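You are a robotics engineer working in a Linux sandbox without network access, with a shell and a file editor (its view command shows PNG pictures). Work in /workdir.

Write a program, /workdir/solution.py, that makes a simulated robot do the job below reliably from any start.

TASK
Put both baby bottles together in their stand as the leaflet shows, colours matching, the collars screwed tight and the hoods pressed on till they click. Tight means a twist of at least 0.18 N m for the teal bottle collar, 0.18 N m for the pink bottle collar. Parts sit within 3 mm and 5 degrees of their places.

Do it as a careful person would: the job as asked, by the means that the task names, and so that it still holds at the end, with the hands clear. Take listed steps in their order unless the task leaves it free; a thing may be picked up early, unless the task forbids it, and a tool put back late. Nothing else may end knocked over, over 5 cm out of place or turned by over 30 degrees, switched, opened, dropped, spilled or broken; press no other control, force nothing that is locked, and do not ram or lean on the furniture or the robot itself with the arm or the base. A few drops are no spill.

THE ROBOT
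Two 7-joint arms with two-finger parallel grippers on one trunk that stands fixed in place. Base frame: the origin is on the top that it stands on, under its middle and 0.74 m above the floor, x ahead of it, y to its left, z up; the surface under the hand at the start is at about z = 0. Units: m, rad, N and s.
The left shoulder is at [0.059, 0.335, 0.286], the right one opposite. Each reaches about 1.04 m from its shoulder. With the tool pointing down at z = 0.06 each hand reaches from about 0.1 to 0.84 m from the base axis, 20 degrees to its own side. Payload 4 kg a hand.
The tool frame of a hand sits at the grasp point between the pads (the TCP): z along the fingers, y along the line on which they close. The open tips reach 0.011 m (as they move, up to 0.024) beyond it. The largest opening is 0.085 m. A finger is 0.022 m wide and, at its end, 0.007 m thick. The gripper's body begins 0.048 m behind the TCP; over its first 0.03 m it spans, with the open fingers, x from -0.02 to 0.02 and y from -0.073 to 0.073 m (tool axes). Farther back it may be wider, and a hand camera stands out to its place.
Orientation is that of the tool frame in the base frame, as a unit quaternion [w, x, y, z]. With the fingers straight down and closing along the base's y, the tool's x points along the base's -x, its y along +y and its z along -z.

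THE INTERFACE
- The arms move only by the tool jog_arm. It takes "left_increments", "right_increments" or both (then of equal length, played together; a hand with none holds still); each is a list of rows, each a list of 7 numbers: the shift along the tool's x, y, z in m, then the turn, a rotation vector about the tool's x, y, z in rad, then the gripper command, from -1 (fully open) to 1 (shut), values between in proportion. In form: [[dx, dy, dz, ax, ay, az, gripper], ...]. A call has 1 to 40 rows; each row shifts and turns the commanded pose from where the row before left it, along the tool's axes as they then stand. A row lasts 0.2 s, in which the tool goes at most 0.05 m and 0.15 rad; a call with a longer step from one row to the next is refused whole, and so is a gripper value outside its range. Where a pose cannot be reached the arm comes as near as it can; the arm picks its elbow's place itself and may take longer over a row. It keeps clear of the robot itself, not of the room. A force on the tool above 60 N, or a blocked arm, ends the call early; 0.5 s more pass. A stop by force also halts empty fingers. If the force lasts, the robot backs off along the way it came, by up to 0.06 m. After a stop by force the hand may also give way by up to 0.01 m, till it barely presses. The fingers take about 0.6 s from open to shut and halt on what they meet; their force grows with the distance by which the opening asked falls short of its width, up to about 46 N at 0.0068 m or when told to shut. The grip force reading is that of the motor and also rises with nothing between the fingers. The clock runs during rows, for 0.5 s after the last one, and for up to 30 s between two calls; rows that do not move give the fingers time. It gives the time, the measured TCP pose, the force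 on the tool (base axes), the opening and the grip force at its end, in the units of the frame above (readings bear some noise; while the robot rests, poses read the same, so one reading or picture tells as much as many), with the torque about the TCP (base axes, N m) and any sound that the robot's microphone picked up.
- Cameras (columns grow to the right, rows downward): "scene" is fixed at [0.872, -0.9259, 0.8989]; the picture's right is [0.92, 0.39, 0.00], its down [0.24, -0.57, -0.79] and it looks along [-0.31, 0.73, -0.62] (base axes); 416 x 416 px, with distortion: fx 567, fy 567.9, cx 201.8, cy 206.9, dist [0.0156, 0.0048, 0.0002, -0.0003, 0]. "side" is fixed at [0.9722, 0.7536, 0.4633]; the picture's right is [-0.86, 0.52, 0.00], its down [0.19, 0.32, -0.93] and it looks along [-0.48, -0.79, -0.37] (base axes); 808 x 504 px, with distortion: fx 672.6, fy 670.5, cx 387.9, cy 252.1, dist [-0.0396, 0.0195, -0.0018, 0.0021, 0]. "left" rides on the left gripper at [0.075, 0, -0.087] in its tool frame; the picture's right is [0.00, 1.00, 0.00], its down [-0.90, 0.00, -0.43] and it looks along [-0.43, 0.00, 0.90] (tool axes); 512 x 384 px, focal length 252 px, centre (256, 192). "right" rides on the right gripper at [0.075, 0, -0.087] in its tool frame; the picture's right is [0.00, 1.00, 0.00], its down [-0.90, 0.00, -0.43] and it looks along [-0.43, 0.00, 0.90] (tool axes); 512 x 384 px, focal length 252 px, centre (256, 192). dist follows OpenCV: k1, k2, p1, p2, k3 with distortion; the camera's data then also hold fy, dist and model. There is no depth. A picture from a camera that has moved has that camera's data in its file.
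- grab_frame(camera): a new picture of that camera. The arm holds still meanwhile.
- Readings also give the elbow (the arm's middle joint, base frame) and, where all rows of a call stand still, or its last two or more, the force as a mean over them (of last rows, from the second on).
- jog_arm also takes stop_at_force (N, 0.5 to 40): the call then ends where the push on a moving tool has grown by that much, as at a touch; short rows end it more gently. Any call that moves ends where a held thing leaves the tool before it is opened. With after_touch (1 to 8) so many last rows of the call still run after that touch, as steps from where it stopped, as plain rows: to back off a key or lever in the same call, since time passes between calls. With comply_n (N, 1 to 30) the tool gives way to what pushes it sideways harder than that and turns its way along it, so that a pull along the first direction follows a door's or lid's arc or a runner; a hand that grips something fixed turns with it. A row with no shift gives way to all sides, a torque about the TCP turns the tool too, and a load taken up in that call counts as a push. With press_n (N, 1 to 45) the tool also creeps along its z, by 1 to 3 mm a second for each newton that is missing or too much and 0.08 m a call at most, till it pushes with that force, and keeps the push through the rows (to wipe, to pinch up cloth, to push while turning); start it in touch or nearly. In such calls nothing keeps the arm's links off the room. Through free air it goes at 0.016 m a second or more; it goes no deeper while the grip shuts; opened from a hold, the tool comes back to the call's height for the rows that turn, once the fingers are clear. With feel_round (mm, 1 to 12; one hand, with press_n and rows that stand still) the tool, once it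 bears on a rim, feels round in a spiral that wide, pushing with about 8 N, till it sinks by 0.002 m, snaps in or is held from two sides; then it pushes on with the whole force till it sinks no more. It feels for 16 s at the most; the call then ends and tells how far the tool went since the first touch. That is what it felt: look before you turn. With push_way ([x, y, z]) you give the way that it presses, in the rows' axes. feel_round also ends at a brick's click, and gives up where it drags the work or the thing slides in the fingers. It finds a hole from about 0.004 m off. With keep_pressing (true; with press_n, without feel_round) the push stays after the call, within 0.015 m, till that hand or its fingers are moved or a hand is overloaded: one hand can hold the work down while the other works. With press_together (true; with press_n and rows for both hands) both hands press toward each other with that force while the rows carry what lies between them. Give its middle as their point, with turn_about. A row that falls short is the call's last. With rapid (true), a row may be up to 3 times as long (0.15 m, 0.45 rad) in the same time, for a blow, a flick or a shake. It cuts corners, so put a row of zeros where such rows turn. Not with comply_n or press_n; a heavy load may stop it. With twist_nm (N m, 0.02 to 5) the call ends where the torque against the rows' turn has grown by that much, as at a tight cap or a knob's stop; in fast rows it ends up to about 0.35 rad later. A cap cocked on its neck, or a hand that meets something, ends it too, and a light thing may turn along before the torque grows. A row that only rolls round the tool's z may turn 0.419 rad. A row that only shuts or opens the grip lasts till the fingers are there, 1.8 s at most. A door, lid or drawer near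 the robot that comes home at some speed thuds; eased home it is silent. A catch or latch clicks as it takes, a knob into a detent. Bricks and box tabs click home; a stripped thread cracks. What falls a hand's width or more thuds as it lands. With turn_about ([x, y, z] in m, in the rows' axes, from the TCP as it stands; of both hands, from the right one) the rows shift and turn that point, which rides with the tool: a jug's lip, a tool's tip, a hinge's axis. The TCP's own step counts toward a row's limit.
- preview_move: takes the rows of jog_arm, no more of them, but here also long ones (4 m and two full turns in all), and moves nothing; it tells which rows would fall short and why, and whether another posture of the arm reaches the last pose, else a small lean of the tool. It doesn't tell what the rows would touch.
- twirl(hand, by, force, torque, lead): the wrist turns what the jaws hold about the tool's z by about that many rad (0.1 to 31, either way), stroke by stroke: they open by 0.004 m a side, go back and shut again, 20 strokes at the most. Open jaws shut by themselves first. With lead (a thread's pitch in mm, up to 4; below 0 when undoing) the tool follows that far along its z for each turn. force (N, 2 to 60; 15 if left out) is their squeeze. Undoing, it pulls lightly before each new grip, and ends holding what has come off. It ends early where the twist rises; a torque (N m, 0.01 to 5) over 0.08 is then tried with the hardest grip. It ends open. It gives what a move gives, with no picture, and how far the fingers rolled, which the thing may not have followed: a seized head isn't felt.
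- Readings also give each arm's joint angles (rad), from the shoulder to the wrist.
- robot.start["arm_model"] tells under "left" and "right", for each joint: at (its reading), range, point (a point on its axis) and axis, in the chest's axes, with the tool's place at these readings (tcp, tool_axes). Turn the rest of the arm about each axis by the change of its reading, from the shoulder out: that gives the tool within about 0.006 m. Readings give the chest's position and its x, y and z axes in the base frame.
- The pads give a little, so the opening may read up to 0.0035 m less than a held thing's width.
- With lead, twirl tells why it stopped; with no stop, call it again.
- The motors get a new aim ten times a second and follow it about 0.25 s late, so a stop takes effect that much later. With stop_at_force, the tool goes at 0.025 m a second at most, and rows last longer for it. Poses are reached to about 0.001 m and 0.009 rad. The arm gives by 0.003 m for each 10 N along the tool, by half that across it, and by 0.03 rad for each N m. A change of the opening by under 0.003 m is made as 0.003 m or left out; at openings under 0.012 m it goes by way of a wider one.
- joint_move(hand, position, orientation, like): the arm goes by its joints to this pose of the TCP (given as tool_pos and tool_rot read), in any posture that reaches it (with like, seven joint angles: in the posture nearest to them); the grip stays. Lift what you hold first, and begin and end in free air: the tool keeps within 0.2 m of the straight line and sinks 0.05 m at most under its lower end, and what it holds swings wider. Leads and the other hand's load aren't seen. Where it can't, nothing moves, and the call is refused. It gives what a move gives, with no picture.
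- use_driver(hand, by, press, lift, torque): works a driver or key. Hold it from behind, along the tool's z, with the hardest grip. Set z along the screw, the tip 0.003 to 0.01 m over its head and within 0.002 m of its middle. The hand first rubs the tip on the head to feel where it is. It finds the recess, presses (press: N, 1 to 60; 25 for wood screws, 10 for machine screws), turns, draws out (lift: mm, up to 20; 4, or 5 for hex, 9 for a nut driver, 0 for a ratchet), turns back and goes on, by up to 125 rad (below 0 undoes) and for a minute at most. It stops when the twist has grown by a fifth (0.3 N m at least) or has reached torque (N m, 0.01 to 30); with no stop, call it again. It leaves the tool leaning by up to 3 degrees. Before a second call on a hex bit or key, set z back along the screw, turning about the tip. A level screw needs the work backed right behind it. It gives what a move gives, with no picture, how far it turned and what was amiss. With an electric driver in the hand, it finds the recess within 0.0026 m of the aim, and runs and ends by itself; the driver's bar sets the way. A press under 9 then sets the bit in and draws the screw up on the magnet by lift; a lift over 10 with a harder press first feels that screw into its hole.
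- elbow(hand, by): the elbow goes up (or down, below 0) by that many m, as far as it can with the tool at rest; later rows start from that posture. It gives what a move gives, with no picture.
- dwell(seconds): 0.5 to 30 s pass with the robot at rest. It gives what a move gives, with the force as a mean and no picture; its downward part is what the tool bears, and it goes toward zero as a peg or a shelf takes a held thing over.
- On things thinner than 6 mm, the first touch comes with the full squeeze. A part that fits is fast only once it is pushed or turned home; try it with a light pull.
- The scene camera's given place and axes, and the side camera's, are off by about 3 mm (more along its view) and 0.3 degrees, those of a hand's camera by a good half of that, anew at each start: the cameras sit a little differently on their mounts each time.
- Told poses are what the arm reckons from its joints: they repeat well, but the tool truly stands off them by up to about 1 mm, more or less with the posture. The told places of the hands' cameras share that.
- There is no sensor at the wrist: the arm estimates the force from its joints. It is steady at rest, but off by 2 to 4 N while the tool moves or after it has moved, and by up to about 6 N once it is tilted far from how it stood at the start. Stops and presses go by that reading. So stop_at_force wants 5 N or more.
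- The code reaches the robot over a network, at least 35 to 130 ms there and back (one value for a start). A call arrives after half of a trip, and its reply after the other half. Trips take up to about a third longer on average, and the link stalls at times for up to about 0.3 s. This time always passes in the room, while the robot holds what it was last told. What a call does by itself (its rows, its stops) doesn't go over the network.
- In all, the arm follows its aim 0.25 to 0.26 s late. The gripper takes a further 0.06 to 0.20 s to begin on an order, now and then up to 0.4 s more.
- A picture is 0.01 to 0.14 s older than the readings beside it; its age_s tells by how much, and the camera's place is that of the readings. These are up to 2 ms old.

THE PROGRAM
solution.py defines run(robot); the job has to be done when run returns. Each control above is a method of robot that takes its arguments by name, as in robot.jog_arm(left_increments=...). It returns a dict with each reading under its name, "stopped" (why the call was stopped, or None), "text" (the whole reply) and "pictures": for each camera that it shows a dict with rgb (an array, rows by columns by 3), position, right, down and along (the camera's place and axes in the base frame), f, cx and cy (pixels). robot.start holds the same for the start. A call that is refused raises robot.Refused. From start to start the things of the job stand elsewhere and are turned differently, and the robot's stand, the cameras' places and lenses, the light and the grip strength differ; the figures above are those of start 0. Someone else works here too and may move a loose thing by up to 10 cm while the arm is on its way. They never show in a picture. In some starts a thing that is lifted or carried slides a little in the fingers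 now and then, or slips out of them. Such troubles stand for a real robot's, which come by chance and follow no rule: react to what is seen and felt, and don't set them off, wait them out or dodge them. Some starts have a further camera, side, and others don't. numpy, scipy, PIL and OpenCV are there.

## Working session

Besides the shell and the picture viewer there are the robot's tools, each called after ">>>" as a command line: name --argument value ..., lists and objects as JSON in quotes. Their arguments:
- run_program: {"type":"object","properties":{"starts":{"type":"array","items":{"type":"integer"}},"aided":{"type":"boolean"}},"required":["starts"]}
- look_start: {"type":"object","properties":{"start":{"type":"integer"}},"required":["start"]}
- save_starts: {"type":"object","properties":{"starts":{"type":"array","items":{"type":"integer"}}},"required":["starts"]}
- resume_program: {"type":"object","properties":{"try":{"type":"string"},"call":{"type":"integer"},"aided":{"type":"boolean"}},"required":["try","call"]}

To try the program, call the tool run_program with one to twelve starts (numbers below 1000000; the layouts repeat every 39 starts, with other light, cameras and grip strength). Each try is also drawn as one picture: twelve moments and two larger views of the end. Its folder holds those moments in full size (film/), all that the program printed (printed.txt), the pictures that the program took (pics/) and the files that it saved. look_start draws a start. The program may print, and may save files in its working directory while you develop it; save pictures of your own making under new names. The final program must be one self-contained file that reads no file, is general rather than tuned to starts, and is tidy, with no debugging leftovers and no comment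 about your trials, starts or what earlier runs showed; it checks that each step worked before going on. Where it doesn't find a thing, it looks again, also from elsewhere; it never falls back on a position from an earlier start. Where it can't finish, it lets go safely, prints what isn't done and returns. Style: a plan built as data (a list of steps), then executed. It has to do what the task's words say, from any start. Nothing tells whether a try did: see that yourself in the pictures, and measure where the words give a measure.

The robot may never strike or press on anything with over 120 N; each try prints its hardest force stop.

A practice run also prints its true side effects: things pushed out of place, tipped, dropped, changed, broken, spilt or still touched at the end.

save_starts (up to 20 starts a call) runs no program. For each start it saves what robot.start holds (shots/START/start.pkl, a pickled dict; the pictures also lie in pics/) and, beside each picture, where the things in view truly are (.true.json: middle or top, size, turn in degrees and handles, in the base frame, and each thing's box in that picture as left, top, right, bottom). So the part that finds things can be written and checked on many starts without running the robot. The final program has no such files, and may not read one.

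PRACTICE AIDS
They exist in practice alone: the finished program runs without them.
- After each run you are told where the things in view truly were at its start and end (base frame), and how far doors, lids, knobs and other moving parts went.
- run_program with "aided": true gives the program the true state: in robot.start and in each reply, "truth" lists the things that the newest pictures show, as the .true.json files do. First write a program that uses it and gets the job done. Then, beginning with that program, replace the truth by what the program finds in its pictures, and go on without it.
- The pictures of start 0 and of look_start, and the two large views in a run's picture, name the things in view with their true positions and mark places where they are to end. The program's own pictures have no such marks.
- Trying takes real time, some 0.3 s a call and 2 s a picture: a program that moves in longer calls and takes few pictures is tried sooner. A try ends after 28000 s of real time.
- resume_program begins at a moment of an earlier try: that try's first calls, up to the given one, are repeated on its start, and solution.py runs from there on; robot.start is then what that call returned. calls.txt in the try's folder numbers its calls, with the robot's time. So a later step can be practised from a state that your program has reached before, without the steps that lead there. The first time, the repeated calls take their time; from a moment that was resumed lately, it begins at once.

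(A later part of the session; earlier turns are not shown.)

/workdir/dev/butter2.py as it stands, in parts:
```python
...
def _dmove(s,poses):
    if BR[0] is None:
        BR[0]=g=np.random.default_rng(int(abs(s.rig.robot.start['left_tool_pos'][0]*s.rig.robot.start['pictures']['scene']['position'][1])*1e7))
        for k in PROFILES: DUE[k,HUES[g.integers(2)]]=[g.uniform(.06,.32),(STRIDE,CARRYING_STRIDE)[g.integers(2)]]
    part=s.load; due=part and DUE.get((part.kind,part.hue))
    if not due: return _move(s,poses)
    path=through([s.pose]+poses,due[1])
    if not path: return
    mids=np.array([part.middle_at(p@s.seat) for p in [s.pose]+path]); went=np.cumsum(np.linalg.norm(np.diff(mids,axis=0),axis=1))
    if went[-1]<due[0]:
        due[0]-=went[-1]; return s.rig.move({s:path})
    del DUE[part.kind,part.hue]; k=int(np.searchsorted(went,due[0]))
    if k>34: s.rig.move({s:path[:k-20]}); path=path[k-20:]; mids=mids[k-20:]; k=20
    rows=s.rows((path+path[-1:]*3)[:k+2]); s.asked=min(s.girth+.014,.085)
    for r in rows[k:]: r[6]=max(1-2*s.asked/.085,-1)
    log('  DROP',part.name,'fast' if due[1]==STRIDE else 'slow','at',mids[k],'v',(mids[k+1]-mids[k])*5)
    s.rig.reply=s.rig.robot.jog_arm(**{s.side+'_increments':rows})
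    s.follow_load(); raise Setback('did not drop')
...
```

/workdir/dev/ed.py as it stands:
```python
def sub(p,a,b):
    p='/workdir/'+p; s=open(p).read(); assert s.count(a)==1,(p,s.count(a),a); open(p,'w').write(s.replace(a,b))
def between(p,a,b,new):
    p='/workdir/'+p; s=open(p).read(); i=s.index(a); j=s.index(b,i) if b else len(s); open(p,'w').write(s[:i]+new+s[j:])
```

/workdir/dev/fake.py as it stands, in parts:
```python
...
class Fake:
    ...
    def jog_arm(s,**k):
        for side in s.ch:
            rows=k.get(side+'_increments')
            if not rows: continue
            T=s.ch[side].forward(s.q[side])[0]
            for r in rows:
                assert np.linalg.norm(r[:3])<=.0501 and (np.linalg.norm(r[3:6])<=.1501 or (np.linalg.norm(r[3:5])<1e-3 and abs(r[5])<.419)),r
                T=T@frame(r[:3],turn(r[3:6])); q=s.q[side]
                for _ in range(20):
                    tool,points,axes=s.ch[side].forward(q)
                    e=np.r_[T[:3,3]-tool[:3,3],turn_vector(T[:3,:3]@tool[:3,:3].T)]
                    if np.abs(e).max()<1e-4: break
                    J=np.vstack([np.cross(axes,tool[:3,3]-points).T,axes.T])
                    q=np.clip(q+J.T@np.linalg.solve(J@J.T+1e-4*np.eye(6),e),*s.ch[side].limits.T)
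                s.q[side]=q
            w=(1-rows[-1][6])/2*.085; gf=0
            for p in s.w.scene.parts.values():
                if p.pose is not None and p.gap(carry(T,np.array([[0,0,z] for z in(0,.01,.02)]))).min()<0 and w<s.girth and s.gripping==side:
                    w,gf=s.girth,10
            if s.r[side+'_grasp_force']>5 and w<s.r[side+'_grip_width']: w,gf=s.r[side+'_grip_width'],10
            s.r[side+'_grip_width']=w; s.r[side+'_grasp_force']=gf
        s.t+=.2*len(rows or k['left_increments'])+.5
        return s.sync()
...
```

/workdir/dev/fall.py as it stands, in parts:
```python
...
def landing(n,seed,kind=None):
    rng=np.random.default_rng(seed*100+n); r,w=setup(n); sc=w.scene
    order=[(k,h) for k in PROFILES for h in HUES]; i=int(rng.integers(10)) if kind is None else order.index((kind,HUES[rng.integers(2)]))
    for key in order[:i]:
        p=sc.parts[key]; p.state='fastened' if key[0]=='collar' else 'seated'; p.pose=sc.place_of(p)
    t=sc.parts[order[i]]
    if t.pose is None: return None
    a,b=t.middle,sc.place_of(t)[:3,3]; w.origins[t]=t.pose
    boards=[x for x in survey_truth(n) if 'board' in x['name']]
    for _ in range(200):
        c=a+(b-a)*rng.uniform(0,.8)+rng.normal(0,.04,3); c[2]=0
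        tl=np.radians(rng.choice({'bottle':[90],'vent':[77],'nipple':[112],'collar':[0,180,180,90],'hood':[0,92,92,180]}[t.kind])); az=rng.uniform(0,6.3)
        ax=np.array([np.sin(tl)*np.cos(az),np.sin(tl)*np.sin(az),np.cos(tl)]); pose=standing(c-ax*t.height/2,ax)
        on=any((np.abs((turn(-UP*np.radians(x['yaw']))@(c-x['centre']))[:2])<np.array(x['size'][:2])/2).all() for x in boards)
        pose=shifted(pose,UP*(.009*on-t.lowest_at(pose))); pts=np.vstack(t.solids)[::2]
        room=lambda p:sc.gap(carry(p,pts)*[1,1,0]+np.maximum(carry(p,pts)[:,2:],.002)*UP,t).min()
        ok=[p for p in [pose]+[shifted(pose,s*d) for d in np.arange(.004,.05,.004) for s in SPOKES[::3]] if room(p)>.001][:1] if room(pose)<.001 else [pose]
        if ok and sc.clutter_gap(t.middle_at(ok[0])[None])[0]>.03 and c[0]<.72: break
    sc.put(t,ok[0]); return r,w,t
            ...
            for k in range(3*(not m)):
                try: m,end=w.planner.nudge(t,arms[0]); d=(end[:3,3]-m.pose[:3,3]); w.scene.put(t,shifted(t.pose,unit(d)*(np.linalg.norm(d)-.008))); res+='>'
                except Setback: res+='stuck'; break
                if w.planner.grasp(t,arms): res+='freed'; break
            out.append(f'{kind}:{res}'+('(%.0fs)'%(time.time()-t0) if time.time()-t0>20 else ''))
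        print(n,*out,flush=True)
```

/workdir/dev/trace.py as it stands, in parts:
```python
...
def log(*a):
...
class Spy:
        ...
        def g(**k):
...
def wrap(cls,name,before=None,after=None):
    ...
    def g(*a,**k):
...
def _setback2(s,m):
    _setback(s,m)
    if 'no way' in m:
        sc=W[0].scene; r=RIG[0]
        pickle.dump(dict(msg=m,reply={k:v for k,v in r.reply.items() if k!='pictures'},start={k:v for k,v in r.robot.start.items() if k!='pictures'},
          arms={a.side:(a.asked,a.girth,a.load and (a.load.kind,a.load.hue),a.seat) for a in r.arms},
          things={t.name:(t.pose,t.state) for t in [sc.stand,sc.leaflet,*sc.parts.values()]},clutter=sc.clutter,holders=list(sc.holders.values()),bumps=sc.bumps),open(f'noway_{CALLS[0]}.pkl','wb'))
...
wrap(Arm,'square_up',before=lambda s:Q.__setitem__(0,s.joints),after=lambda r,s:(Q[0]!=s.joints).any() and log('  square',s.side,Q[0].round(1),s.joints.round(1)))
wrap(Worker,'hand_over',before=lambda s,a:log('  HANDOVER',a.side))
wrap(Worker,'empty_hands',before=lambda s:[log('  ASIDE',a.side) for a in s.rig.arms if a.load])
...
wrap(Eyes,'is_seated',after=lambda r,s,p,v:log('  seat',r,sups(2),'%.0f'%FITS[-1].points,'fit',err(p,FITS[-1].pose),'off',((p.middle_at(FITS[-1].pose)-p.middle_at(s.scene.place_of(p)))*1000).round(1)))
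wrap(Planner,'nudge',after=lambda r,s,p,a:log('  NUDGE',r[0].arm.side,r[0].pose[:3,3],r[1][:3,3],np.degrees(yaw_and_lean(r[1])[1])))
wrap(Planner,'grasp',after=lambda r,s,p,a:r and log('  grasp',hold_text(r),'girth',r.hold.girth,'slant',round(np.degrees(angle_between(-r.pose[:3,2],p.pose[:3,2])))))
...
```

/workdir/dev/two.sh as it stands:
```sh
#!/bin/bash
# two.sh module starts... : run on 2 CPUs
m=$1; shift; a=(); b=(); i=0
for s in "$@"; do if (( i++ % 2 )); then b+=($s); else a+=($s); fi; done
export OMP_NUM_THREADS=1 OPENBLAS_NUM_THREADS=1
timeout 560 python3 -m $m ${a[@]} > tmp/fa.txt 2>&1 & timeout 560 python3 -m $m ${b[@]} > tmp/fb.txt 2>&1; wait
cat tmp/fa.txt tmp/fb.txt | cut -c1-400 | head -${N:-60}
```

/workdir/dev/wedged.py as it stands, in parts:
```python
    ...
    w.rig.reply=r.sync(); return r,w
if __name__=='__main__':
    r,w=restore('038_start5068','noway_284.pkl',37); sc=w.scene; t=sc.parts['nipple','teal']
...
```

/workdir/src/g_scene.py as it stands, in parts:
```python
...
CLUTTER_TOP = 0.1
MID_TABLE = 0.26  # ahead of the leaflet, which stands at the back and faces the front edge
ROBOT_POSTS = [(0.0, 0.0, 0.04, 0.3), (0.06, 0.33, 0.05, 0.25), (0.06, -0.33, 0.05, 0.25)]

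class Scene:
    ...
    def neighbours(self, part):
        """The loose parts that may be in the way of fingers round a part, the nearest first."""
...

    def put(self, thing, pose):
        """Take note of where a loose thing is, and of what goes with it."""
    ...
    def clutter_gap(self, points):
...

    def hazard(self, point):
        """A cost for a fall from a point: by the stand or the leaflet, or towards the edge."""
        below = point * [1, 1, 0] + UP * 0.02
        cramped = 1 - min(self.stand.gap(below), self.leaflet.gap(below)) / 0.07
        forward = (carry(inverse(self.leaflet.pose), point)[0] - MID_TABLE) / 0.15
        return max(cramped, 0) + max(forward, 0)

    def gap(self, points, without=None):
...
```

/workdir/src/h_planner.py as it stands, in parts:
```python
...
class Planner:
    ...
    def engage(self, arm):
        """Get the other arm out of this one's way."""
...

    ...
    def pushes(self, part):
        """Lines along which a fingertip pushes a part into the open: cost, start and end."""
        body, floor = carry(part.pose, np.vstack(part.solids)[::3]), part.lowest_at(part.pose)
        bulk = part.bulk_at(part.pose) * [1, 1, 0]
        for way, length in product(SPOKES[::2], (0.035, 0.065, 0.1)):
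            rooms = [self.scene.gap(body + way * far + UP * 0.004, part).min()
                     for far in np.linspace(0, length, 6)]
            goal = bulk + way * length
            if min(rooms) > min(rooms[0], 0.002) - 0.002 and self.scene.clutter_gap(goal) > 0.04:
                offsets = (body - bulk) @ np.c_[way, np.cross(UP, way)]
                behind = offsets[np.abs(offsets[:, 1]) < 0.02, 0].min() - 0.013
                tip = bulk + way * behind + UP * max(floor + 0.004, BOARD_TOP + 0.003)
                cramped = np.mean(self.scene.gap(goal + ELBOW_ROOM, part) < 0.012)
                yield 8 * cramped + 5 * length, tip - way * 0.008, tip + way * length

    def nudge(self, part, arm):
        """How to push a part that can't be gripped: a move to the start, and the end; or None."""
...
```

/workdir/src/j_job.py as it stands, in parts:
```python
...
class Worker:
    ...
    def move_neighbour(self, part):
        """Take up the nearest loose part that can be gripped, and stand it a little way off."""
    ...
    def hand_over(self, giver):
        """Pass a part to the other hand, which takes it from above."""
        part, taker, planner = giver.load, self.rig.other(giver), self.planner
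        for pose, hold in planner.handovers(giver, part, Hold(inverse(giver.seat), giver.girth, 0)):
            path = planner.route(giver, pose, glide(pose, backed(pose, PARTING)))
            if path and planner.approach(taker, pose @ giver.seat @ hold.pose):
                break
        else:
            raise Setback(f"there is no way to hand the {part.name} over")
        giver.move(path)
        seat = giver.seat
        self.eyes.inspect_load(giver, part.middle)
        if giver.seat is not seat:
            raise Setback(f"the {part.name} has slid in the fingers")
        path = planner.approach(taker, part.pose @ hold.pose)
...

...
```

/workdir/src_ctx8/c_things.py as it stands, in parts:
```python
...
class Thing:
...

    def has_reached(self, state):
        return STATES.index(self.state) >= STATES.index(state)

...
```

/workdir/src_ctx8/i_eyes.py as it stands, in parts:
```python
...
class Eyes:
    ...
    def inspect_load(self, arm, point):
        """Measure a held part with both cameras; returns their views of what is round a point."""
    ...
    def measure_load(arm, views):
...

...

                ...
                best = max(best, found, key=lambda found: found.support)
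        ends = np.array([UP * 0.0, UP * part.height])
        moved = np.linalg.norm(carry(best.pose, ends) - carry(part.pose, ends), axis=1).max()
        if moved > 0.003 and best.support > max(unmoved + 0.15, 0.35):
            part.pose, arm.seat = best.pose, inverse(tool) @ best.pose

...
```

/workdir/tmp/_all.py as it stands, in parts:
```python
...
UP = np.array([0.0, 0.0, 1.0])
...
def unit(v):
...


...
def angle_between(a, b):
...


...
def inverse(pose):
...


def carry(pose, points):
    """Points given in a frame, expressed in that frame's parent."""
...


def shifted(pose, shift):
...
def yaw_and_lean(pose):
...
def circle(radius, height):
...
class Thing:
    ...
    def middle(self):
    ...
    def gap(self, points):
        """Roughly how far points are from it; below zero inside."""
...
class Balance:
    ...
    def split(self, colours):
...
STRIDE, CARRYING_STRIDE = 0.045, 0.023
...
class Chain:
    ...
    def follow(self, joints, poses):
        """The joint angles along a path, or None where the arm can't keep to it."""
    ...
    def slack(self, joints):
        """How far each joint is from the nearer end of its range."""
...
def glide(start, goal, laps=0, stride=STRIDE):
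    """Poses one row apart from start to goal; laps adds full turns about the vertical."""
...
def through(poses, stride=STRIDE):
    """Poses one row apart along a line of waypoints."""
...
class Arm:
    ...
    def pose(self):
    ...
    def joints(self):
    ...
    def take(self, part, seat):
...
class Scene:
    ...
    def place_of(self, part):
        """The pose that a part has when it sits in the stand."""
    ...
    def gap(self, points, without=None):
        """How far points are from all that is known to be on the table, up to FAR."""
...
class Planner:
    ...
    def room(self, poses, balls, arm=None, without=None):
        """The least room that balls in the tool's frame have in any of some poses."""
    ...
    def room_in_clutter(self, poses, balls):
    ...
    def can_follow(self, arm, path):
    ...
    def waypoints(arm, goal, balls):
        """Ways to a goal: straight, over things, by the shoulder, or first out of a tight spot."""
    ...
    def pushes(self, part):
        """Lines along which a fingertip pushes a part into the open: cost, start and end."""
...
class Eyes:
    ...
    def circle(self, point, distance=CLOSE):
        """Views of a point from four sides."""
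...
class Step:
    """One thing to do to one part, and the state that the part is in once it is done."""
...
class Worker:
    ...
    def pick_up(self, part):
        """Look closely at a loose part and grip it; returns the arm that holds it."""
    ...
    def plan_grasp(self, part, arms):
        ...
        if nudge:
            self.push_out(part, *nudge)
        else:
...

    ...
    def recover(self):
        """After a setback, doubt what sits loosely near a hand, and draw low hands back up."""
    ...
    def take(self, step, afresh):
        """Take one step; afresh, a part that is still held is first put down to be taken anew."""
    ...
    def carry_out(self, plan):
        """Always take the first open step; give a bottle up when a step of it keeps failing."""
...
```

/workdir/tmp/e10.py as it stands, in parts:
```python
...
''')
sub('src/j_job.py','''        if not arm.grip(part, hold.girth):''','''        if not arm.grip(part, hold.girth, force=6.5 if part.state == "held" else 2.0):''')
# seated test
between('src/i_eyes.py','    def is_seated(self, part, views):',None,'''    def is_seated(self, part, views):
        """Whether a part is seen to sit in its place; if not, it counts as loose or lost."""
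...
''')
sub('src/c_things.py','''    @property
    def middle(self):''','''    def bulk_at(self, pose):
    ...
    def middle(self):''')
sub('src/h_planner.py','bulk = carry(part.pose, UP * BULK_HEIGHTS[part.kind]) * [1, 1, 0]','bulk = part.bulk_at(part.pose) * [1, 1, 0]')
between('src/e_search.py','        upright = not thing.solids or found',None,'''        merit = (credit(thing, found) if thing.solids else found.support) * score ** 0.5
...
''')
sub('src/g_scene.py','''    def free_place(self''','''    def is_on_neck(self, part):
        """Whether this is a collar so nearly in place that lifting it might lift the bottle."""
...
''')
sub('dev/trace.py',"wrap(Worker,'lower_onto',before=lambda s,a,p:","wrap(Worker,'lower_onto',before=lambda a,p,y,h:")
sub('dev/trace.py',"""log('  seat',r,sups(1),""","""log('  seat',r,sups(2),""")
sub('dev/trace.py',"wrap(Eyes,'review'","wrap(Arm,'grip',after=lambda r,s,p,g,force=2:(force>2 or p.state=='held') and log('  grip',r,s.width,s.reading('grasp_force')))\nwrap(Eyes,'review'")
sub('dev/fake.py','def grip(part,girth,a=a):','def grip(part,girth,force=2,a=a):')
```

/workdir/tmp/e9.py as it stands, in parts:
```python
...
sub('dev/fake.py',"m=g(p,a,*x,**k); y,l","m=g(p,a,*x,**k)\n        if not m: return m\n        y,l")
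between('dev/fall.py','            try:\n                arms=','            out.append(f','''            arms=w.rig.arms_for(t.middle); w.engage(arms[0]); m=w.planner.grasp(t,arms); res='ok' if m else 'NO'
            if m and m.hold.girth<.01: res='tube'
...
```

```bash
cd /workdir && python3 - <<'E'
import sys; sys.path.insert(0,'dev')
from ed import sub
sub('src/g_scene.py','MID_TABLE = 0.26  # ahead of the leaflet, which stands at the back and faces the front edge\n',
 '# How far the table\'s middle and its front strip lie ahead of the leaflet, which is at the back.\nTABLE_MIDDLE, TABLE_FRONT = 0.26, 0.46\n')
sub('src/g_scene.py','''    def hazard(self, point):
''','''    def forwardness(self, point):
        """0 for a point behind the table's middle, 1 and more for one near its front edge."""
        ahead = carry(inverse(self.leaflet.pose), point)[0]
        return max(ahead - TABLE_MIDDLE, 0) / (TABLE_FRONT - TABLE_MIDDLE)

    def hazard(self, point):
''')
sub('src/g_scene.py','''        forward = (carry(inverse(self.leaflet.pose), point)[0] - MID_TABLE) / 0.15
        return max(cramped, 0) + max(forward, 0)
''','''        return max(cramped, 0) + 1.3 * self.forwardness(point)
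''')
sub('src/h_planner.py','''            goal = bulk + way * length
            if min(rooms) > min(rooms[0], 0.002) - 0.002 and self.scene.clutter_gap(goal) > 0.04:
''','''            goal = bulk + way * length
            forward = self.scene.forwardness(goal)
            if (min(rooms) > min(rooms[0], 0.002) - 0.002 and self.scene.clutter_gap(goal) > 0.04
                    and forward < max(self.scene.forwardness(bulk), 1)):
''')
sub('src/h_planner.py','yield 8 * cramped + 5 * length, tip','yield 8 * cramped + 5 * length + forward, tip')
sub('src/c_things.py','''    def has_reached(self, state):
''','''    def distance_to(self, pose):
        """How far the farther of its ends would have to go to reach a pose."""
        ends = np.outer((0, self.height), UP)
        return np.linalg.norm(carry(pose, ends) - carry(self.pose, ends), axis=1).max()

    def has_reached(self, state):
''')
sub('src/i_eyes.py','''        ends = np.array([UP * 0.0, UP * part.height])
        moved = np.linalg.norm(carry(best.pose, ends) - carry(part.pose, ends), axis=1).max()
        if moved > 0.003 and best.support > max(unmoved + 0.15, 0.35):
''','''        if part.distance_to(best.pose) > 0.003 and best.support > max(unmoved + 0.15, 0.35):
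''')
sub('src/j_job.py','''        seat = giver.seat
        self.eyes.inspect_load(giver, part.middle)
        if giver.seat is not seat:
''','''        offered = part.pose
        self.eyes.inspect_load(giver, part.middle)
        if part.distance_to(offered) > 0.006:
''')
sub('dev/fall.py',"                try: m,end=w.planner.nudge(t,arms[0]); d=(end[:3,3]-m.pose[:3,3]); w.scene.put(t,shifted(t.pose,unit(d)*(np.linalg.norm(d)-.008))); res+='>'\n                except Setback: res+='stuck'; break\n",
"                nd=w.planner.nudge(t,arms[0])\n                if nd: m,end=nd; d=(end[:3,3]-m.pose[:3,3]); w.scene.put(t,shifted(t.pose,unit(d)*(np.linalg.norm(d)-.008))); res+='>'\n                else:\n                    if not w.scene.neighbours(t): res+='stuck'; break\n                    try: w.move_neighbour(t); res+='+'; w.engage(arms[0])\n                    except Setback as x: res+=f'[{x}]'; break\n")
sub('dev/trace.py',"after=lambda r,s,p,a:log('  NUDGE'","after=lambda r,s,p,a:r and log('  NUDGE'")
sub('dev/trace.py',"if 'no way' in m:","if 'no way' in m or 'no room' in m:")
sub('dev/trace.py',"wrap(Worker,'hand_over',","wrap(Worker,'move_neighbour',before=lambda s,p:log('  NEIGHBOUR ASIDE',[o.name for o in s.scene.neighbours(p)]))\nwrap(Worker,'hand_over',")
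sub('dev/butter2.py',"(STRIDE,CARRYING_STRIDE)[g.integers(2)]","CARRYING_STRIDE")
E
python3 -m dev.wedged; SEED=3 dev/two.sh dev.fall 0 1 2 3 5 6 7 8 9 10 12 13 14 15 16 17 18 20 24 25 26 27 30 33 35 36 37 38
```

```text
['teal hood', 'teal collar'] {'teal nipple': array([ 0.568, -0.329,  0.028]), 'teal collar': array([ 0.53 , -0.327,  0.019]), 'teal hood': array([ 0.616, -0.319,  0.034])}
there was no room to grip the teal nipple 7 s
['teal collar', 'teal hood'] {'teal nipple': array([ 0.568, -0.329,  0.028]), 'teal collar': array([ 0.53 , -0.327,  0.019]), 'teal hood': array([ 0.616, -0.279,  0.022])}
set []
0 bottle:ok vent:ok nipple:ok collar:ok hood:ok
2 bottle:ok vent:tube nipple:ok collar:ok hood:ok
5 bottle:ok vent:ok nipple:ok collar:ok hood:ok
7 bottle:ok vent:ok nipple:ok collar:ok hood:ok
9 bottle:ok vent:ok nipple:ok collar:ok hood:ok
Traceback (most recent call last):
  File "/workdir/dev/fall.py", line 37, in <module>
    nd=w.planner.nudge(t,arms[0])
  File "/workdir/tmp/_all.py", line 1557, in nudge
    for (cost, start, end), yaw, lean in product(self.pushes(part), YAWS[::2], leans):
                                         ~~~~~~~^^^^^^^^^^^^^^^^^^^^^^^^^^^^^^^^^^^^^
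  File "/workdir/tmp/_all.py", line 1548, in pushes
    behind = offsets[np.abs(offsets[:, 1]) < 0.02, 0].min() - 0.013
             ~~~~~~~~~~~~~~~~~~~~~~~~~~~~~~~~~~~~~~~~~~~~^^
ValueError: zero-size array to reduction operation minimum which has no identity
1 bottle:ok vent:ok nipple:ok collar:ok hood:ok
3 bottle:ok vent:ok nipple:ok collar:ok hood:ok
6 bottle:ok vent:ok nipple:ok collar:ok hood:ok
8 bottle:ok vent:tube nipple:ok collar:ok hood:ok
10 bottle:ok vent:ok nipple:ok collar:ok hood:ok
13 bottle:ok vent:tube nipple:ok collar:ok hood:ok
15 bottle:ok vent:ok nipple:NO>freed collar:ok hood:ok
17 bottle:ok vent:tube nipple:ok collar:ok hood:ok
20 bottle:ok vent:tube nipple:ok collar:ok hood:ok
25 bottle:ok vent:ok nipple:ok collar:ok hood:ok
27 bottle:ok vent:ok nipple:ok collar:ok hood:ok
33 bottle:ok vent:ok nipple:ok collar:ok hood:ok
36 bottle:ok vent:ok nipple:NO>freed collar:ok hood:ok
38 bottle:ok vent:ok nipple:ok collar:ok hood:ok
```

```bash
cd /workdir && python3 - <<'E'
import sys; sys.path.insert(0,'dev')
from ed import sub
sub('src/h_planner.py','''                offsets = (body - bulk) @ np.c_[way, np.cross(UP, way)]
                behind = offsets[np.abs(offsets[:, 1]) < 0.02, 0].min() - 0.013
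''','''                along, across = (body - bulk) @ way, (body - bulk) @ np.cross(UP, way)
                behind = min(along[np.abs(across) < 0.02], default=-part.radius) - 0.013
''')
E
cat > dev/fuzz.py <<'E'
"""random landings, then the whole recovery in the kinematic fake; args are case numbers"""
from dev.fall import *
import io,contextlib
def case(c):
    n=c%39; L=landing(n,1000+c)
    if not L: return
    r,w,t=L; sc=w.scene; t0=time.time(); step=Step('set_in',t.kind,t.hue,'set')
    w.eyes.find=lambda thing,spot:sc.put(thing,thing.pose)
    for name in('push_out','move_neighbour'):
        def f(*a,g=getattr(w,name),name=name): w.notes.append(name); return g(*a)
        setattr(w,name,f)
    out=io.StringIO()
    with contextlib.redirect_stdout(out): w.carry_out([step])
    msgs=[m[9:] for m in out.getvalue().splitlines()]
    if msgs or t.state!='set': print(c,t.name,'OK' if t.state=='set' else 'FAIL',t.middle.round(2) if t.state!='set' else '','%.0fs'%(time.time()-t0),[x for x in w.notes if '_' in x][:4],list(dict.fromkeys(msgs)),len(msgs),flush=True)
if __name__=='__main__':
    a,b=map(int,sys.argv[1:3])
    for c in range(a,b):
        try: case(c)
        except Exception: print(c,'CRASH',traceback.format_exc()[-500:],flush=True)
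    print('end',a,b)
E
export OMP_NUM_THREADS=1 OPENBLAS_NUM_THREADS=1
(timeout 3000 python3 -m dev.fuzz 0 400 > tmp/fz1.txt 2>&1 & timeout 3000 python3 -m dev.fuzz 400 800 > tmp/fz2.txt 2>&1; wait); cat tmp/fz1.txt tmp/fz2.txt | wc -l
```

```text
Still running in the background as job /tmp/bash_jobs.1000/cc346801e251 (pid 9003).
```

```bash
cd /workdir; cat /tmp/bash_jobs.1000/cc346801e251/rc 2>/dev/null; cat tmp/fz1.txt tmp/fz2.txt | cut -c1-260 | head -70
```

```text
14 teal bottle FAIL [ 0.44 -0.29  0.03] 82s ['move_neighbour', 'move_neighbour', 'move_neighbour', 'move_neighbour'] ['there was no room to grip the teal bottle'] 10
24 teal nipple OK  35s ['push_out'] ['there was no room to grip the teal nipple'] 1
57 teal nipple OK  5s ['push_out'] ['there was no room to grip the teal nipple'] 1
61 teal vent OK  9s ['move_neighbour'] ['there was no room to grip the teal vent'] 1
93 pink vent FAIL [0.47 0.27 0.02] 63s [] ['the fingers met no pink vent'] 10
100 teal vent OK  6s ['move_neighbour'] ['there was no room to grip the teal vent'] 1
110 pink nipple OK  16s ['push_out'] ['there was no room to grip the pink nipple'] 1
112 pink nipple OK  4s ['push_out'] ['there was no room to grip the pink nipple'] 1
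139 teal nipple OK  8s ['push_out'] ['there was no room to grip the teal nipple'] 1
142 pink vent FAIL [0.5  0.31 0.02] 83s [] ['the fingers met no pink vent'] 10
144 pink vent FAIL [0.38 0.38 0.01] 26s [] ['the fingers met no pink vent'] 10
152 teal nipple OK  6s ['push_out'] ['there was no room to grip the teal nipple'] 1
166 pink nipple OK  5s ['push_out'] ['there was no room to grip the pink nipple'] 1
183 pink vent OK  21s ['push_out'] ['there was no room to grip the pink vent'] 1
185 pink vent FAIL [0.43 0.08 0.01] 11s [] ['the fingers met no pink vent'] 10
199 teal bottle FAIL [ 0.44 -0.41  0.03] 100s ['move_neighbour', 'move_neighbour', 'move_neighbour', 'move_neighbour'] ['there was no room to grip the teal bottle'] 10
258 teal nipple OK  15s ['push_out'] ['there was no room to grip the teal nipple'] 1
403 pink vent FAIL [0.45 0.05 0.02] 12s [] ['the fingers met no pink vent'] 10
405 teal hood OK  21s [] ['there is no way to hand the teal hood over'] 1
418 teal nipple OK  5s ['push_out'] ['there was no room to grip the teal nipple'] 1
422 teal hood FAIL [0.38 0.05 0.21] 59s [] ['the left arm has no way to the teal hood', 'there is no way to set the teal hood down', 'there is no way to hand the teal hood over', 'the left arm fell short'] 11
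442 pink vent FAIL [0.39 0.05 0.02] 13s [] ['the fingers met no pink vent'] 10
475 teal nipple OK  9s ['push_out'] ['there was no room to grip the teal nipple'] 1
485 pink nipple OK  10s ['push_out'] ['there was no room to grip the pink nipple'] 1
493 pink collar OK  28s ['push_out'] ['there was no room to grip the pink collar'] 1
498 teal vent FAIL [ 0.43 -0.04  0.01] 8s [] ['the fingers met no teal vent'] 10
520 pink bottle OK  14s ['move_neighbour'] ['there was no room to grip the pink bottle'] 1
531 teal vent OK  58s ['push_out'] ['there was no room to grip the teal vent'] 1
537 pink nipple OK  5s ['push_out'] ['there was no room to grip the pink nipple'] 1
555 pink nipple OK  5s ['push_out'] ['there was no room to grip the pink nipple'] 1
556 pink nipple OK  7s ['push_out'] ['there was no room to grip the pink nipple'] 1
578 pink vent FAIL [0.48 0.16 0.01] 54s [] ['the fingers met no pink vent'] 10
593 teal vent FAIL [ 0.54 -0.21  0.01] 24s [] ['the fingers met no teal vent'] 10
629 pink nipple OK  4s ['push_out'] ['there was no room to grip the pink nipple'] 1
633 pink vent FAIL [0.49 0.11 0.01] 27s [] ['the fingers met no pink vent'] 10
644 teal nipple OK  9s ['push_out'] ['there was no room to grip the teal nipple'] 1
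647 teal nipple FAIL [0.42 0.18 0.26] 54s ['push_out'] ['there was no room to grip the teal nipple', 'the right arm has no way to stand back'] 13
648 pink vent FAIL [0.42 0.23 0.02] 54s [] ['the fingers met no pink vent'] 10
678 teal nipple OK  5s ['push_out'] ['there was no room to grip the teal nipple'] 1
687 pink nipple OK  6s ['push_out'] ['there was no room to grip the pink nipple'] 1
693 pink vent FAIL [0.52 0.12 0.01] 7s [] ['the fingers met no pink vent'] 10
```

```bash
cd /workdir && sleep 420; cat tmp/fz1.txt tmp/fz2.txt | grep -E "FAIL|CRASH|end" | grep -v "met no" | cut -c1-300; python3 - <<'E'
import sys; sys.path.insert(0,'dev')
from ed import sub
sub('dev/fake.py',"np.array([[0,0,z] for z in(0,.01,.02)])","np.array([[0,y,z] for z in(0,.01,.015,.02) for y in(0,.007,-.007)])")
E
```

```text
14 teal bottle FAIL [ 0.44 -0.29  0.03] 82s ['move_neighbour', 'move_neighbour', 'move_neighbour', 'move_neighbour'] ['there was no room to grip the teal bottle'] 10
199 teal bottle FAIL [ 0.44 -0.41  0.03] 100s ['move_neighbour', 'move_neighbour', 'move_neighbour', 'move_neighbour'] ['there was no room to grip the teal bottle'] 10
422 teal hood FAIL [0.38 0.05 0.21] 59s [] ['the left arm has no way to the teal hood', 'there is no way to set the teal hood down', 'there is no way to hand the teal hood over', 'the left arm fell short'] 11
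647 teal nipple FAIL [0.42 0.18 0.26] 54s ['push_out'] ['there was no room to grip the teal nipple', 'the right arm has no way to stand back'] 13
726 teal collar FAIL [ 0.42 -0.21  0.21] 107s [] ['there is no way to hand the teal collar over'] 10
```

```bash
cd /workdir; cat /tmp/bash_jobs.1000/cc346801e251/rc 2>/dev/null; tail -n 2 tmp/fz1.txt tmp/fz2.txt | cut -c1-200; grep -n "for y in(0,.007" dev/fake.py | cut -c1-60; pgrep -af dev.fuzz | head
```

```text
0
==> tmp/fz1.txt <==
396 teal vent FAIL [ 0.45 -0.28  0.02] 18s [] ['the fingers met no teal vent'] 10
end 0 400

==> tmp/fz2.txt <==
796 teal vent FAIL [ 0.47 -0.24  0.01] 37s [] ['the fingers met no teal vent'] 10
end 400 800
35:                if p.pose is not None and p.gap(carry(T,n
```

```bash
cd /workdir && cat tmp/fz1.txt tmp/fz2.txt | grep -E "FAIL|CRASH" | grep -v "met no" | cut -c1-260; cp tmp/fz1.txt tmp/fz1_a.txt; cp tmp/fz2.txt tmp/fz2_a.txt
python3 - <<'E'
import sys; sys.path.insert(0,'dev')
from ed import sub
sub('dev/fuzz.py',"""    a,b=map(int,sys.argv[1:3])
    for c in range(a,b):
""","""    for c in [c for x in sys.argv[1:] for c in (range(*map(int,x.split(':'))) if ':' in x else [int(x)])]:
""")
sub('dev/fuzz.py',"print('end',a,b)","print('end')")
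E
dev/two.sh dev.fuzz $(cat tmp/fz?_a.txt | grep "met no" | cut -d' ' -f1)
```

```text
14 teal bottle FAIL [ 0.44 -0.29  0.03] 82s ['move_neighbour', 'move_neighbour', 'move_neighbour', 'move_neighbour'] ['there was no room to grip the teal bottle'] 10
199 teal bottle FAIL [ 0.44 -0.41  0.03] 100s ['move_neighbour', 'move_neighbour', 'move_neighbour', 'move_neighbour'] ['there was no room to grip the teal bottle'] 10
422 teal hood FAIL [0.38 0.05 0.21] 59s [] ['the left arm has no way to the teal hood', 'there is no way to set the teal hood down', 'there is no way to hand the teal hood over', 'the left arm fell short'] 11
647 teal nipple FAIL [0.42 0.18 0.26] 54s ['push_out'] ['there was no room to grip the teal nipple', 'the right arm has no way to stand back'] 13
726 teal collar FAIL [ 0.42 -0.21  0.21] 107s [] ['there is no way to hand the teal collar over'] 10
93 pink vent FAIL [0.47 0.27 0.02] 76s [] ['the fingers met no pink vent'] 10
144 pink vent FAIL [0.38 0.38 0.01] 28s [] ['the fingers met no pink vent'] 10
383 teal vent OK  20s [] ['the fingers met no teal vent'] 1
403 pink vent FAIL [0.45 0.05 0.02] 10s [] ['the fingers met no pink vent'] 10
498 teal vent FAIL [ 0.43 -0.04  0.01] 8s [] ['the fingers met no teal vent'] 10
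593 teal vent FAIL [ 0.54 -0.21  0.01] 23s [] ['the fingers met no teal vent'] 10
648 pink vent FAIL [0.42 0.23 0.02] 59s [] ['the fingers met no pink vent'] 10
700 pink vent FAIL [0.5  0.13 0.02] 50s [] ['the fingers met no pink vent'] 10
784 pink vent FAIL [0.45 0.22 0.02] 70s [] ['the fingers met no pink vent'] 10
end
185 pink vent FAIL [0.43 0.08 0.01] 11s [] ['the fingers met no pink vent'] 10
396 teal vent FAIL [ 0.45 -0.28  0.02] 22s [] ['the fingers met no teal vent'] 10
442 pink vent FAIL [0.39 0.05 0.02] 12s [] ['the fingers met no pink vent'] 10
578 pink vent FAIL [0.48 0.16 0.01] 56s [] ['the fingers met no pink vent'] 10
633 pink vent FAIL [0.49 0.11 0.01] 27s [] ['the fingers met no pink vent'] 10
693 pink vent FAIL [0.52 0.12 0.01] 8s [] ['the fingers met no pink vent'] 10
724 teal vent FAIL [ 0.53 -0.24  0.02] 7s [] ['the fingers met no teal vent'] 10
744 teal vent FAIL [0.46 0.01 0.01] 34s [] ['the fingers met no teal vent'] 10
796 teal vent FAIL [ 0.47 -0.24  0.01] 41s [] ['the fingers met no teal vent'] 10
end
```

```bash
cd /workdir && cat > dev/case.py <<'E'
from dev.fall import *
def top(w,name,c0=None):
    sc=w.scene; t=c0; S=3
    x,y=np.mgrid[t[0]+.15:t[0]-.15:-.002,t[1]+.15:t[1]-.15:-.002]
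    h=np.zeros(x.shape)
    for z in np.arange(.004,.2,.006): h[sc.gap(np.dstack([x,y,0*x+z]))<0]=z
    im=cv2.applyColorMap(np.uint8(np.clip(h/.12,0,1)*255),cv2.COLORMAP_JET); im[(h==0)&(sc.clutter_gap(np.dstack([x,y,0*x+.02]))<0)]=128
    im=cv2.resize(im,None,fx=2,fy=2); cv2.putText(im,name,(4,14),0,.5,(255,255,255)); return im
if __name__=='__main__':
    ims=[]
    for c in map(int,sys.argv[1:]):
        r,w,t=landing(c%39,1000+c); ims.append(top(w,f'{c} {t.name}',t.middle)); print(c,t.name,t.middle,t.pose[:3,2],[p.name for p in w.scene.neighbours(t)])
    cv2.imwrite('tmp/case.png',np.hstack(ims))
E
python3 -m dev.case 14 199 422 726
```

```text
14 teal bottle [ 0.442 -0.289  0.035] [-0.897  0.441  0.   ] []
199 teal bottle [ 0.437 -0.411  0.035] [-0.966  0.26  -0.   ] ['teal hood']
422 teal hood [ 0.335 -0.084  0.025] [ 0.  0. -1.] []
726 teal collar [ 0.471 -0.221  0.019] [0. 0. 1.] []Traceback (most recent call last):
  File "<frozen runpy>", line 203, in _run_module_as_main
  File "<frozen runpy>", line 88, in _run_code
  File "/workdir/dev/case.py", line 13, in <module>
    cv2.imwrite('tmp/case.png',np.hstack(ims))
                               ~~~~~~~~~^^^^^
    return _nx.concatenate(arrs, 1, dtype=dtype, casting=casting)
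           ~~~~~~~~~~~~~~~^^^^^^^^^^^^^^^^^^^^^^^^^^^^^^^^^^^^^^^
ValueError: all the input array dimensions except for the concatenation axis must match exactly, but along dimension 0, the array at index 0 has size 302 and the array at index 2 has size 300
```

View /workdir/tmp/case.png

```text
The path /workdir/tmp/case.png does not exist. Please provide a valid path.
```

```bash
cd /workdir && sed -i 's/im=cv2.resize(im,None,fx=2,fy=2)/im=cv2.resize(im,(300,300))/' dev/case.py && python3 -m dev.case 14 199 422 726 >/dev/null; cat > dev/dbg.py <<'E'
from dev.fall import *
for c in map(int,sys.argv[1:]):
    r,w,t=landing(c%39,1000+c); g=w.close_on
    def f(arm,part,pose,hold):
        try: g(arm,part,pose,hold)
        finally: print(c,'girth',hold.girth,'asked',round(arm.asked,4),'w',arm.width,'hold',hold.pose[:3,3],'slant',np.degrees(angle_between(-pose[:3,2],part.pose[:3,2])).round(),'axis in tool',carry(inverse(arm.pose)@part.pose,np.outer((.04,.061,.067,.075),UP)).round(4).tolist())
    w.close_on=f
    try: w.pick_up(t)
    except Setback as x: print(x)
E
python3 -m dev.dbg 693 724 498
```

```text
693 girth 0.018 asked 0.009 w 0.008999999999999998 hold [0.01  0.    0.093] slant 56.0 axis in tool [[-0.0382, 0.0, 0.0377], [-0.0208, 0.0, 0.0259], [-0.0158, 0.0, 0.0226], [-0.0092, 0.0, 0.0181]]
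the fingers met no pink vent
724 girth 0.018 asked 0.009 w 0.008999999999999998 hold [0.01  0.    0.093] slant 56.0 axis in tool [[-0.0382, 0.0, 0.0377], [-0.0208, 0.0, 0.0259], [-0.0158, 0.0, 0.0226], [-0.0092, 0.0, 0.0181]]
the fingers met no teal vent
498 girth 0.018 asked 0.009 w 0.008999999999999998 hold [-0.01   0.     0.093] slant 56.0 axis in tool [[0.0383, -0.0, 0.0377], [0.0208, -0.0, 0.0259], [0.0159, -0.0, 0.0226], [0.0092, -0.0, 0.0181]]
the fingers met no teal vent
```

View /workdir/tmp/case.png

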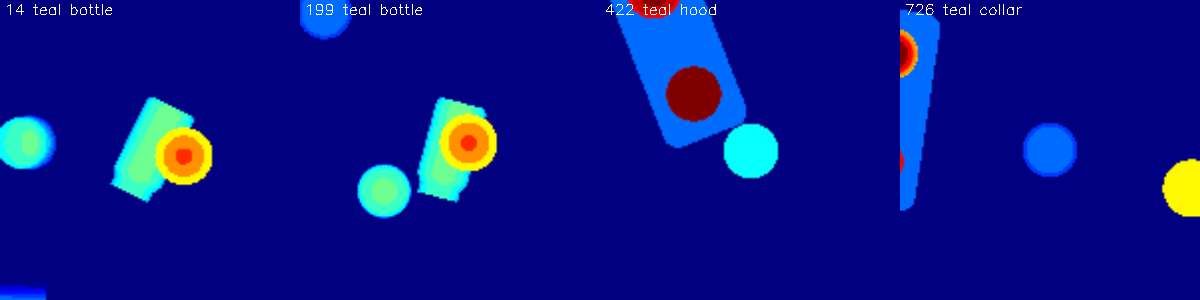

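```bash
cd /workdir && python3 - <<'E'
import sys; sys.path.insert(0,'dev')
from ed import sub
sub('dev/fake.py',"[[0,y,z] for z in(0,.01,.015,.02) for y in(0,.007,-.007)]","[[x,y,z] for z in(0,.01,.015,.02) for y in(0,.007,-.007) for x in(0,.008,-.008)]")
sub('dev/fall.py',"pts=np.vstack(t.solids)[::2]","pts=np.vstack([np.vstack(t.solids)[::2]]+[circle(26,z)[::3] for z in(20,35,50,65) if t.kind=='bottle'])")
E
cat > dev/why.py <<'E'
from dev.fall import *
def why_route(P,arm,goal,onward=()):
    balls,ends=P.balls(arm),[arm.pose,goal]; wanted=min(.015,P.room(ends,balls,arm)-.002); wc=min(.005,P.room_in_clutter(ends,balls)-.005); out=[]
    for o,i in P.waypoints(arm,goal,balls):
        row=[]
        for across in sorted((glide(o[-1],i[0],n) for n in(0,1,-1)),key=len)[:2]:
            path=through(o)+across+through(i); full=path+list(onward); tr=arm.chain.follow(arm.joints,full)
            if tr is None:
                k=next(k for k in range(1,len(full)+1) if arm.chain.follow(arm.joints,full[:k]) is None)
                q=arm.chain.follow(arm.joints,full[:k-1]); q=q[-1] if q else arm.joints
                row.append(f'j{arm.chain.slack(q).argmin()+1}@{k}/{len(path)}')
            else: row.append(('L' if not P.can_follow(arm,full) else '')+'%.0f'%(1e3*(P.room(path,balls,arm)-wanted))+'c'*bool(P.room_in_clutter(path,balls)<=wc))
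        out.append(','.join(row))
    return 'w%.0f '%(wanted*1e3)+' '.join(out)
def state(w):
    for a in w.rig.arms: print('    ',a.side,a.pose[:3,3],'yaw %.1f'%a.yaw,'lean %.1f'%np.linalg.norm(yaw_and_lean(a.pose)[1]),a.joints.round(1),a.load and a.load.name)
if __name__=='__main__':
  for c in map(int,sys.argv[1:]):
    r,w,t=landing(c%39,1000+c); sc=w.scene; P=w.planner; w.eyes.find=lambda thing,spot:sc.put(thing,thing.pose); R=P.route; F=[]
    def route(arm,goal,onward=()):
        p=R(arm,goal,onward)
        if p is None and len(F)<3: F.append((arm.side,goal[:3,3],why_route(P,arm,goal,onward)))
        elif p: F.clear()
        return p
    P.route=route; print('==',c,t.name,t.middle,'place',sc.place_of(t)[:3,3])
    for k in range(int(os.environ.get('TRIES',3))):
        try: w.take(Step('set_in',t.kind,t.hue,'set'),k%3==2); print('done'); break
        except Setback as x:
            print('  ',x); state(w)
            for f in F: print('      ',*f)
            F.clear()
            with suppress(Setback): w.recover()
E
TRIES=2 python3 -m dev.why 726 647 422 | cut -c1-260
```

```text
== 726 teal collar [ 0.471 -0.221  0.019] place [ 0.568 -0.062  0.1  ]
   there is no way to hand the teal collar over
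     left [0.44 0.46 0.34] yaw -2.8 lean 0.0 [-0.3  0.2 -0.   1.5  0.   1.4  0. ] None
     right [ 0.471 -0.221  0.112] yaw -1.6 lean 0.0 [ 2.8 -0.7  2.3  1.9  0.6  0.9  0.8] teal collar
       right [ 0.568 -0.062  0.187] w15 j1@3/9,j7@20/39 j1@6/12,j1@21/42 j1@8/16,j7@23/46 j1@12/16,j7@21/46 j1@12/16,j7@21/46 j1@4/16,j1@4/46 j1@3/15,j1@3/45 j1@15/19,j7@22/49 j1@15/19,j7@22/49 j1@8/19,j7@25/49 j1@7/18,j7@24/48 j1@5/10,j7@21/40 j1@8/12,j7@22/4
       right [ 0.568 -0.062  0.187] w15 j1@4/11,j7@20/37 j1@6/14,j1@21/40 j1@9/18,j7@23/44 j1@13/18,j7@21/44 j1@13/18,j7@21/44 j1@4/18,j1@4/44 j1@3/17,j1@3/43 j1@16/21,j7@22/47 j1@16/21,j7@22/47 j1@8/21,j7@25/47 j1@7/20,j7@24/46 j1@5/12,j1@20/38 j1@9/14,j7@22/
       right [ 0.568 -0.062  0.187] w15 j1@3/7,j7@20/41 j1@5/10,j7@21/44 j1@8/14,j7@23/48 j1@10/14,j7@21/48 j1@10/14,j7@21/48 j1@4/14,j1@4/48 j1@3/13,j1@3/47 j1@13/17,j7@23/51 j1@13/17,j7@23/51 j1@8/17,j7@25/51 j1@7/16,j7@24/50 j1@4/8,j7@21/42 j1@8/11,j7@22/44
   there is no way to hand the teal collar over
     left [0.44 0.46 0.34] yaw -2.8 lean 0.0 [-0.3  0.2 -0.   1.5  0.   1.4  0. ] None
     right [ 0.471 -0.221  0.172] yaw -1.6 lean 0.0 [ 2.7 -0.6  2.2  1.8  0.5  1.   0.8] teal collar
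       right [ 0.568 -0.062  0.187] w15 j1@3/8,j7@19/38 j1@4/10,j1@19/40 j1@7/15,j7@22/45 j1@10/14,j7@19/44 j1@10/14,j7@19/44 j1@3/15,j1@3/45 j1@3/15,j1@3/45 j1@14/18,j7@21/48 j1@14/18,j7@21/48 j1@6/17,j7@23/47 j1@6/17,j7@23/47 j1@5/10,j7@20/40 j1@7/11,j7@21/4
       right [ 0.568 -0.062  0.187] w15 j1@3/10,j7@19/36 j1@4/12,j1@19/38 j1@8/17,j7@22/43 j1@11/16,j7@19/42 j1@11/16,j7@19/42 j1@3/17,j1@3/43 j1@3/17,j1@3/43 j1@15/20,j7@21/46 j1@15/20,j7@21/46 j1@6/19,j7@23/45 j1@6/19,j7@23/45 j1@5/12,j7@20/38 j1@8/13,j7@21/
       right [ 0.568 -0.062  0.187] w15 j1@2/6,j7@19/40 j1@3/8,j7@19/42 j1@7/13,j7@22/47 j1@8/12,j7@19/46 j1@8/12,j7@19/46 j1@3/13,j1@3/47 j1@3/13,j1@3/47 j1@12/16,j7@22/50 j1@12/16,j7@22/50 j1@6/15,j7@23/49 j1@6/15,j7@23/49 j1@4/8,j7@20/42 j1@7/10,j7@21/43
== 647 teal nipple [ 0.562 -0.075  0.012] place [ 0.605 -0.008  0.107]
   there was no room to grip the teal nipple
     left [0.44 0.46 0.34] yaw -2.8 lean 0.0 [-0.1  0.2  0.3  1.5 -0.1  1.4  0.1] None
     right [ 0.622 -0.107  0.117] yaw 3.1 lean 0.6 [-0.3  1.  -0.7  1.4 -0.1  0.8 -0.1] None
   the right arm has no way to stand back
     left [0.422 0.184 0.206] yaw 3.1 lean 0.7 [-0.   0.5  0.1  1.8 -0.7  1.3  0.5] teal nipple
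     right [0.415 0.025 0.241] yaw 1.3 lean 1.2 [-0.4  0.8 -0.9  2.1  1.8 -0.6  2.3] None
       right [ 0.44 -0.46  0.34] w15 j5@13/19,j5@33/40 j5@14/20,j5@34/41 j5@16/22,j5@34/43 j5@7/31,j5@7/55 j5@7/31,j5@7/55 j5@8/26,j5@8/50 j5@8/26,j5@8/50 j5@7/30,j5@7/54 j5@7/30,j5@7/54 j5@9/24,j5@9/48 j5@9/24,j5@9/48 j5@14/21,j5@34/42 j5@15/22,j5@36/43
       right [ 0.44 -0.46  0.34] w15 j7@15/25,j5@27/33 j7@16/26,j5@28/34 j5@19/28,j5@29/36 j5@7/38,j5@7/47 j5@7/38,j5@7/47 j5@8/33,j5@8/42 j5@8/33,j5@8/42 j5@7/37,j5@7/46 j5@7/37,j5@7/46 j5@9/31,j5@9/40 j5@9/31,j5@9/40 j5@17/27,j5@28/35 j7@18/28,j5@29/36
       right [ 0.44 -0.46  0.34] w15 j5@9/12,j7@38/47 j5@10/13,j7@39/48 j5@12/15,j5@40/50 j5@7/24,j5@7/62 j5@7/24,j5@7/62 j5@8/19,j5@8/57 j5@8/19,j5@8/57 j5@7/23,j5@7/61 j5@7/23,j5@7/61 j5@9/17,j5@9/55 j5@9/17,j5@9/55 j5@11/14,j5@40/49 j5@12/15,j5@41/50
== 422 teal hood [ 0.335 -0.084  0.025] place [0.495 0.013 0.11 ]
   the left arm has no way to the teal hood
     left [0.327 0.238 0.404] yaw -0.1 lean 0.9 [-0.6 -0.7 -0.1  2.3 -0.9  1.1 -2.3] None
     right [0.419 0.155 0.269] yaw -1.8 lean 1.5 [-0.3  1.3 -1.2  2.   1.2 -0.4 -0. ] teal hood
       left [0.43  0.33  0.298] w15 j6@27/28,j7@8/31 j6@27/28,j7@8/31 j6@23/30,j7@7/33 j4@4/38,j4@4/42 j4@4/38,j4@4/42 j7@5/38,j7@5/42 j7@5/38,j7@5/42 j7@4/38,j7@4/42 j7@4/38,j7@4/42 j7@5/38,j7@5/42 j7@5/38,j7@5/42 j6@23/30,j7@9/33 j6@27/31,j7@12/34
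   the left arm has no way to the teal hood
     left [0.327 0.238 0.404] yaw -0.1 lean 0.9 [-0.6 -0.7 -0.1  2.3 -0.8  1.1 -2.3] None
     right [0.419 0.155 0.269] yaw -1.8 lean 1.5 [-0.3  1.3 -1.2  2.   1.2 -0.4 -0. ] teal hood
       left [0.43  0.33  0.298] w15 j6@26/28,j7@8/31 j6@26/28,j7@8/31 j6@22/30,j7@7/33 j7@4/38,j7@4/42 j7@4/38,j7@4/42 j7@5/38,j7@5/42 j7@5/38,j7@5/42 j7@4/38,j7@4/42 j7@4/38,j7@4/42 j7@5/38,j7@5/42 j7@5/38,j7@5/42 j6@22/30,j7@9/33 j6@26/31,j7@12/34
```

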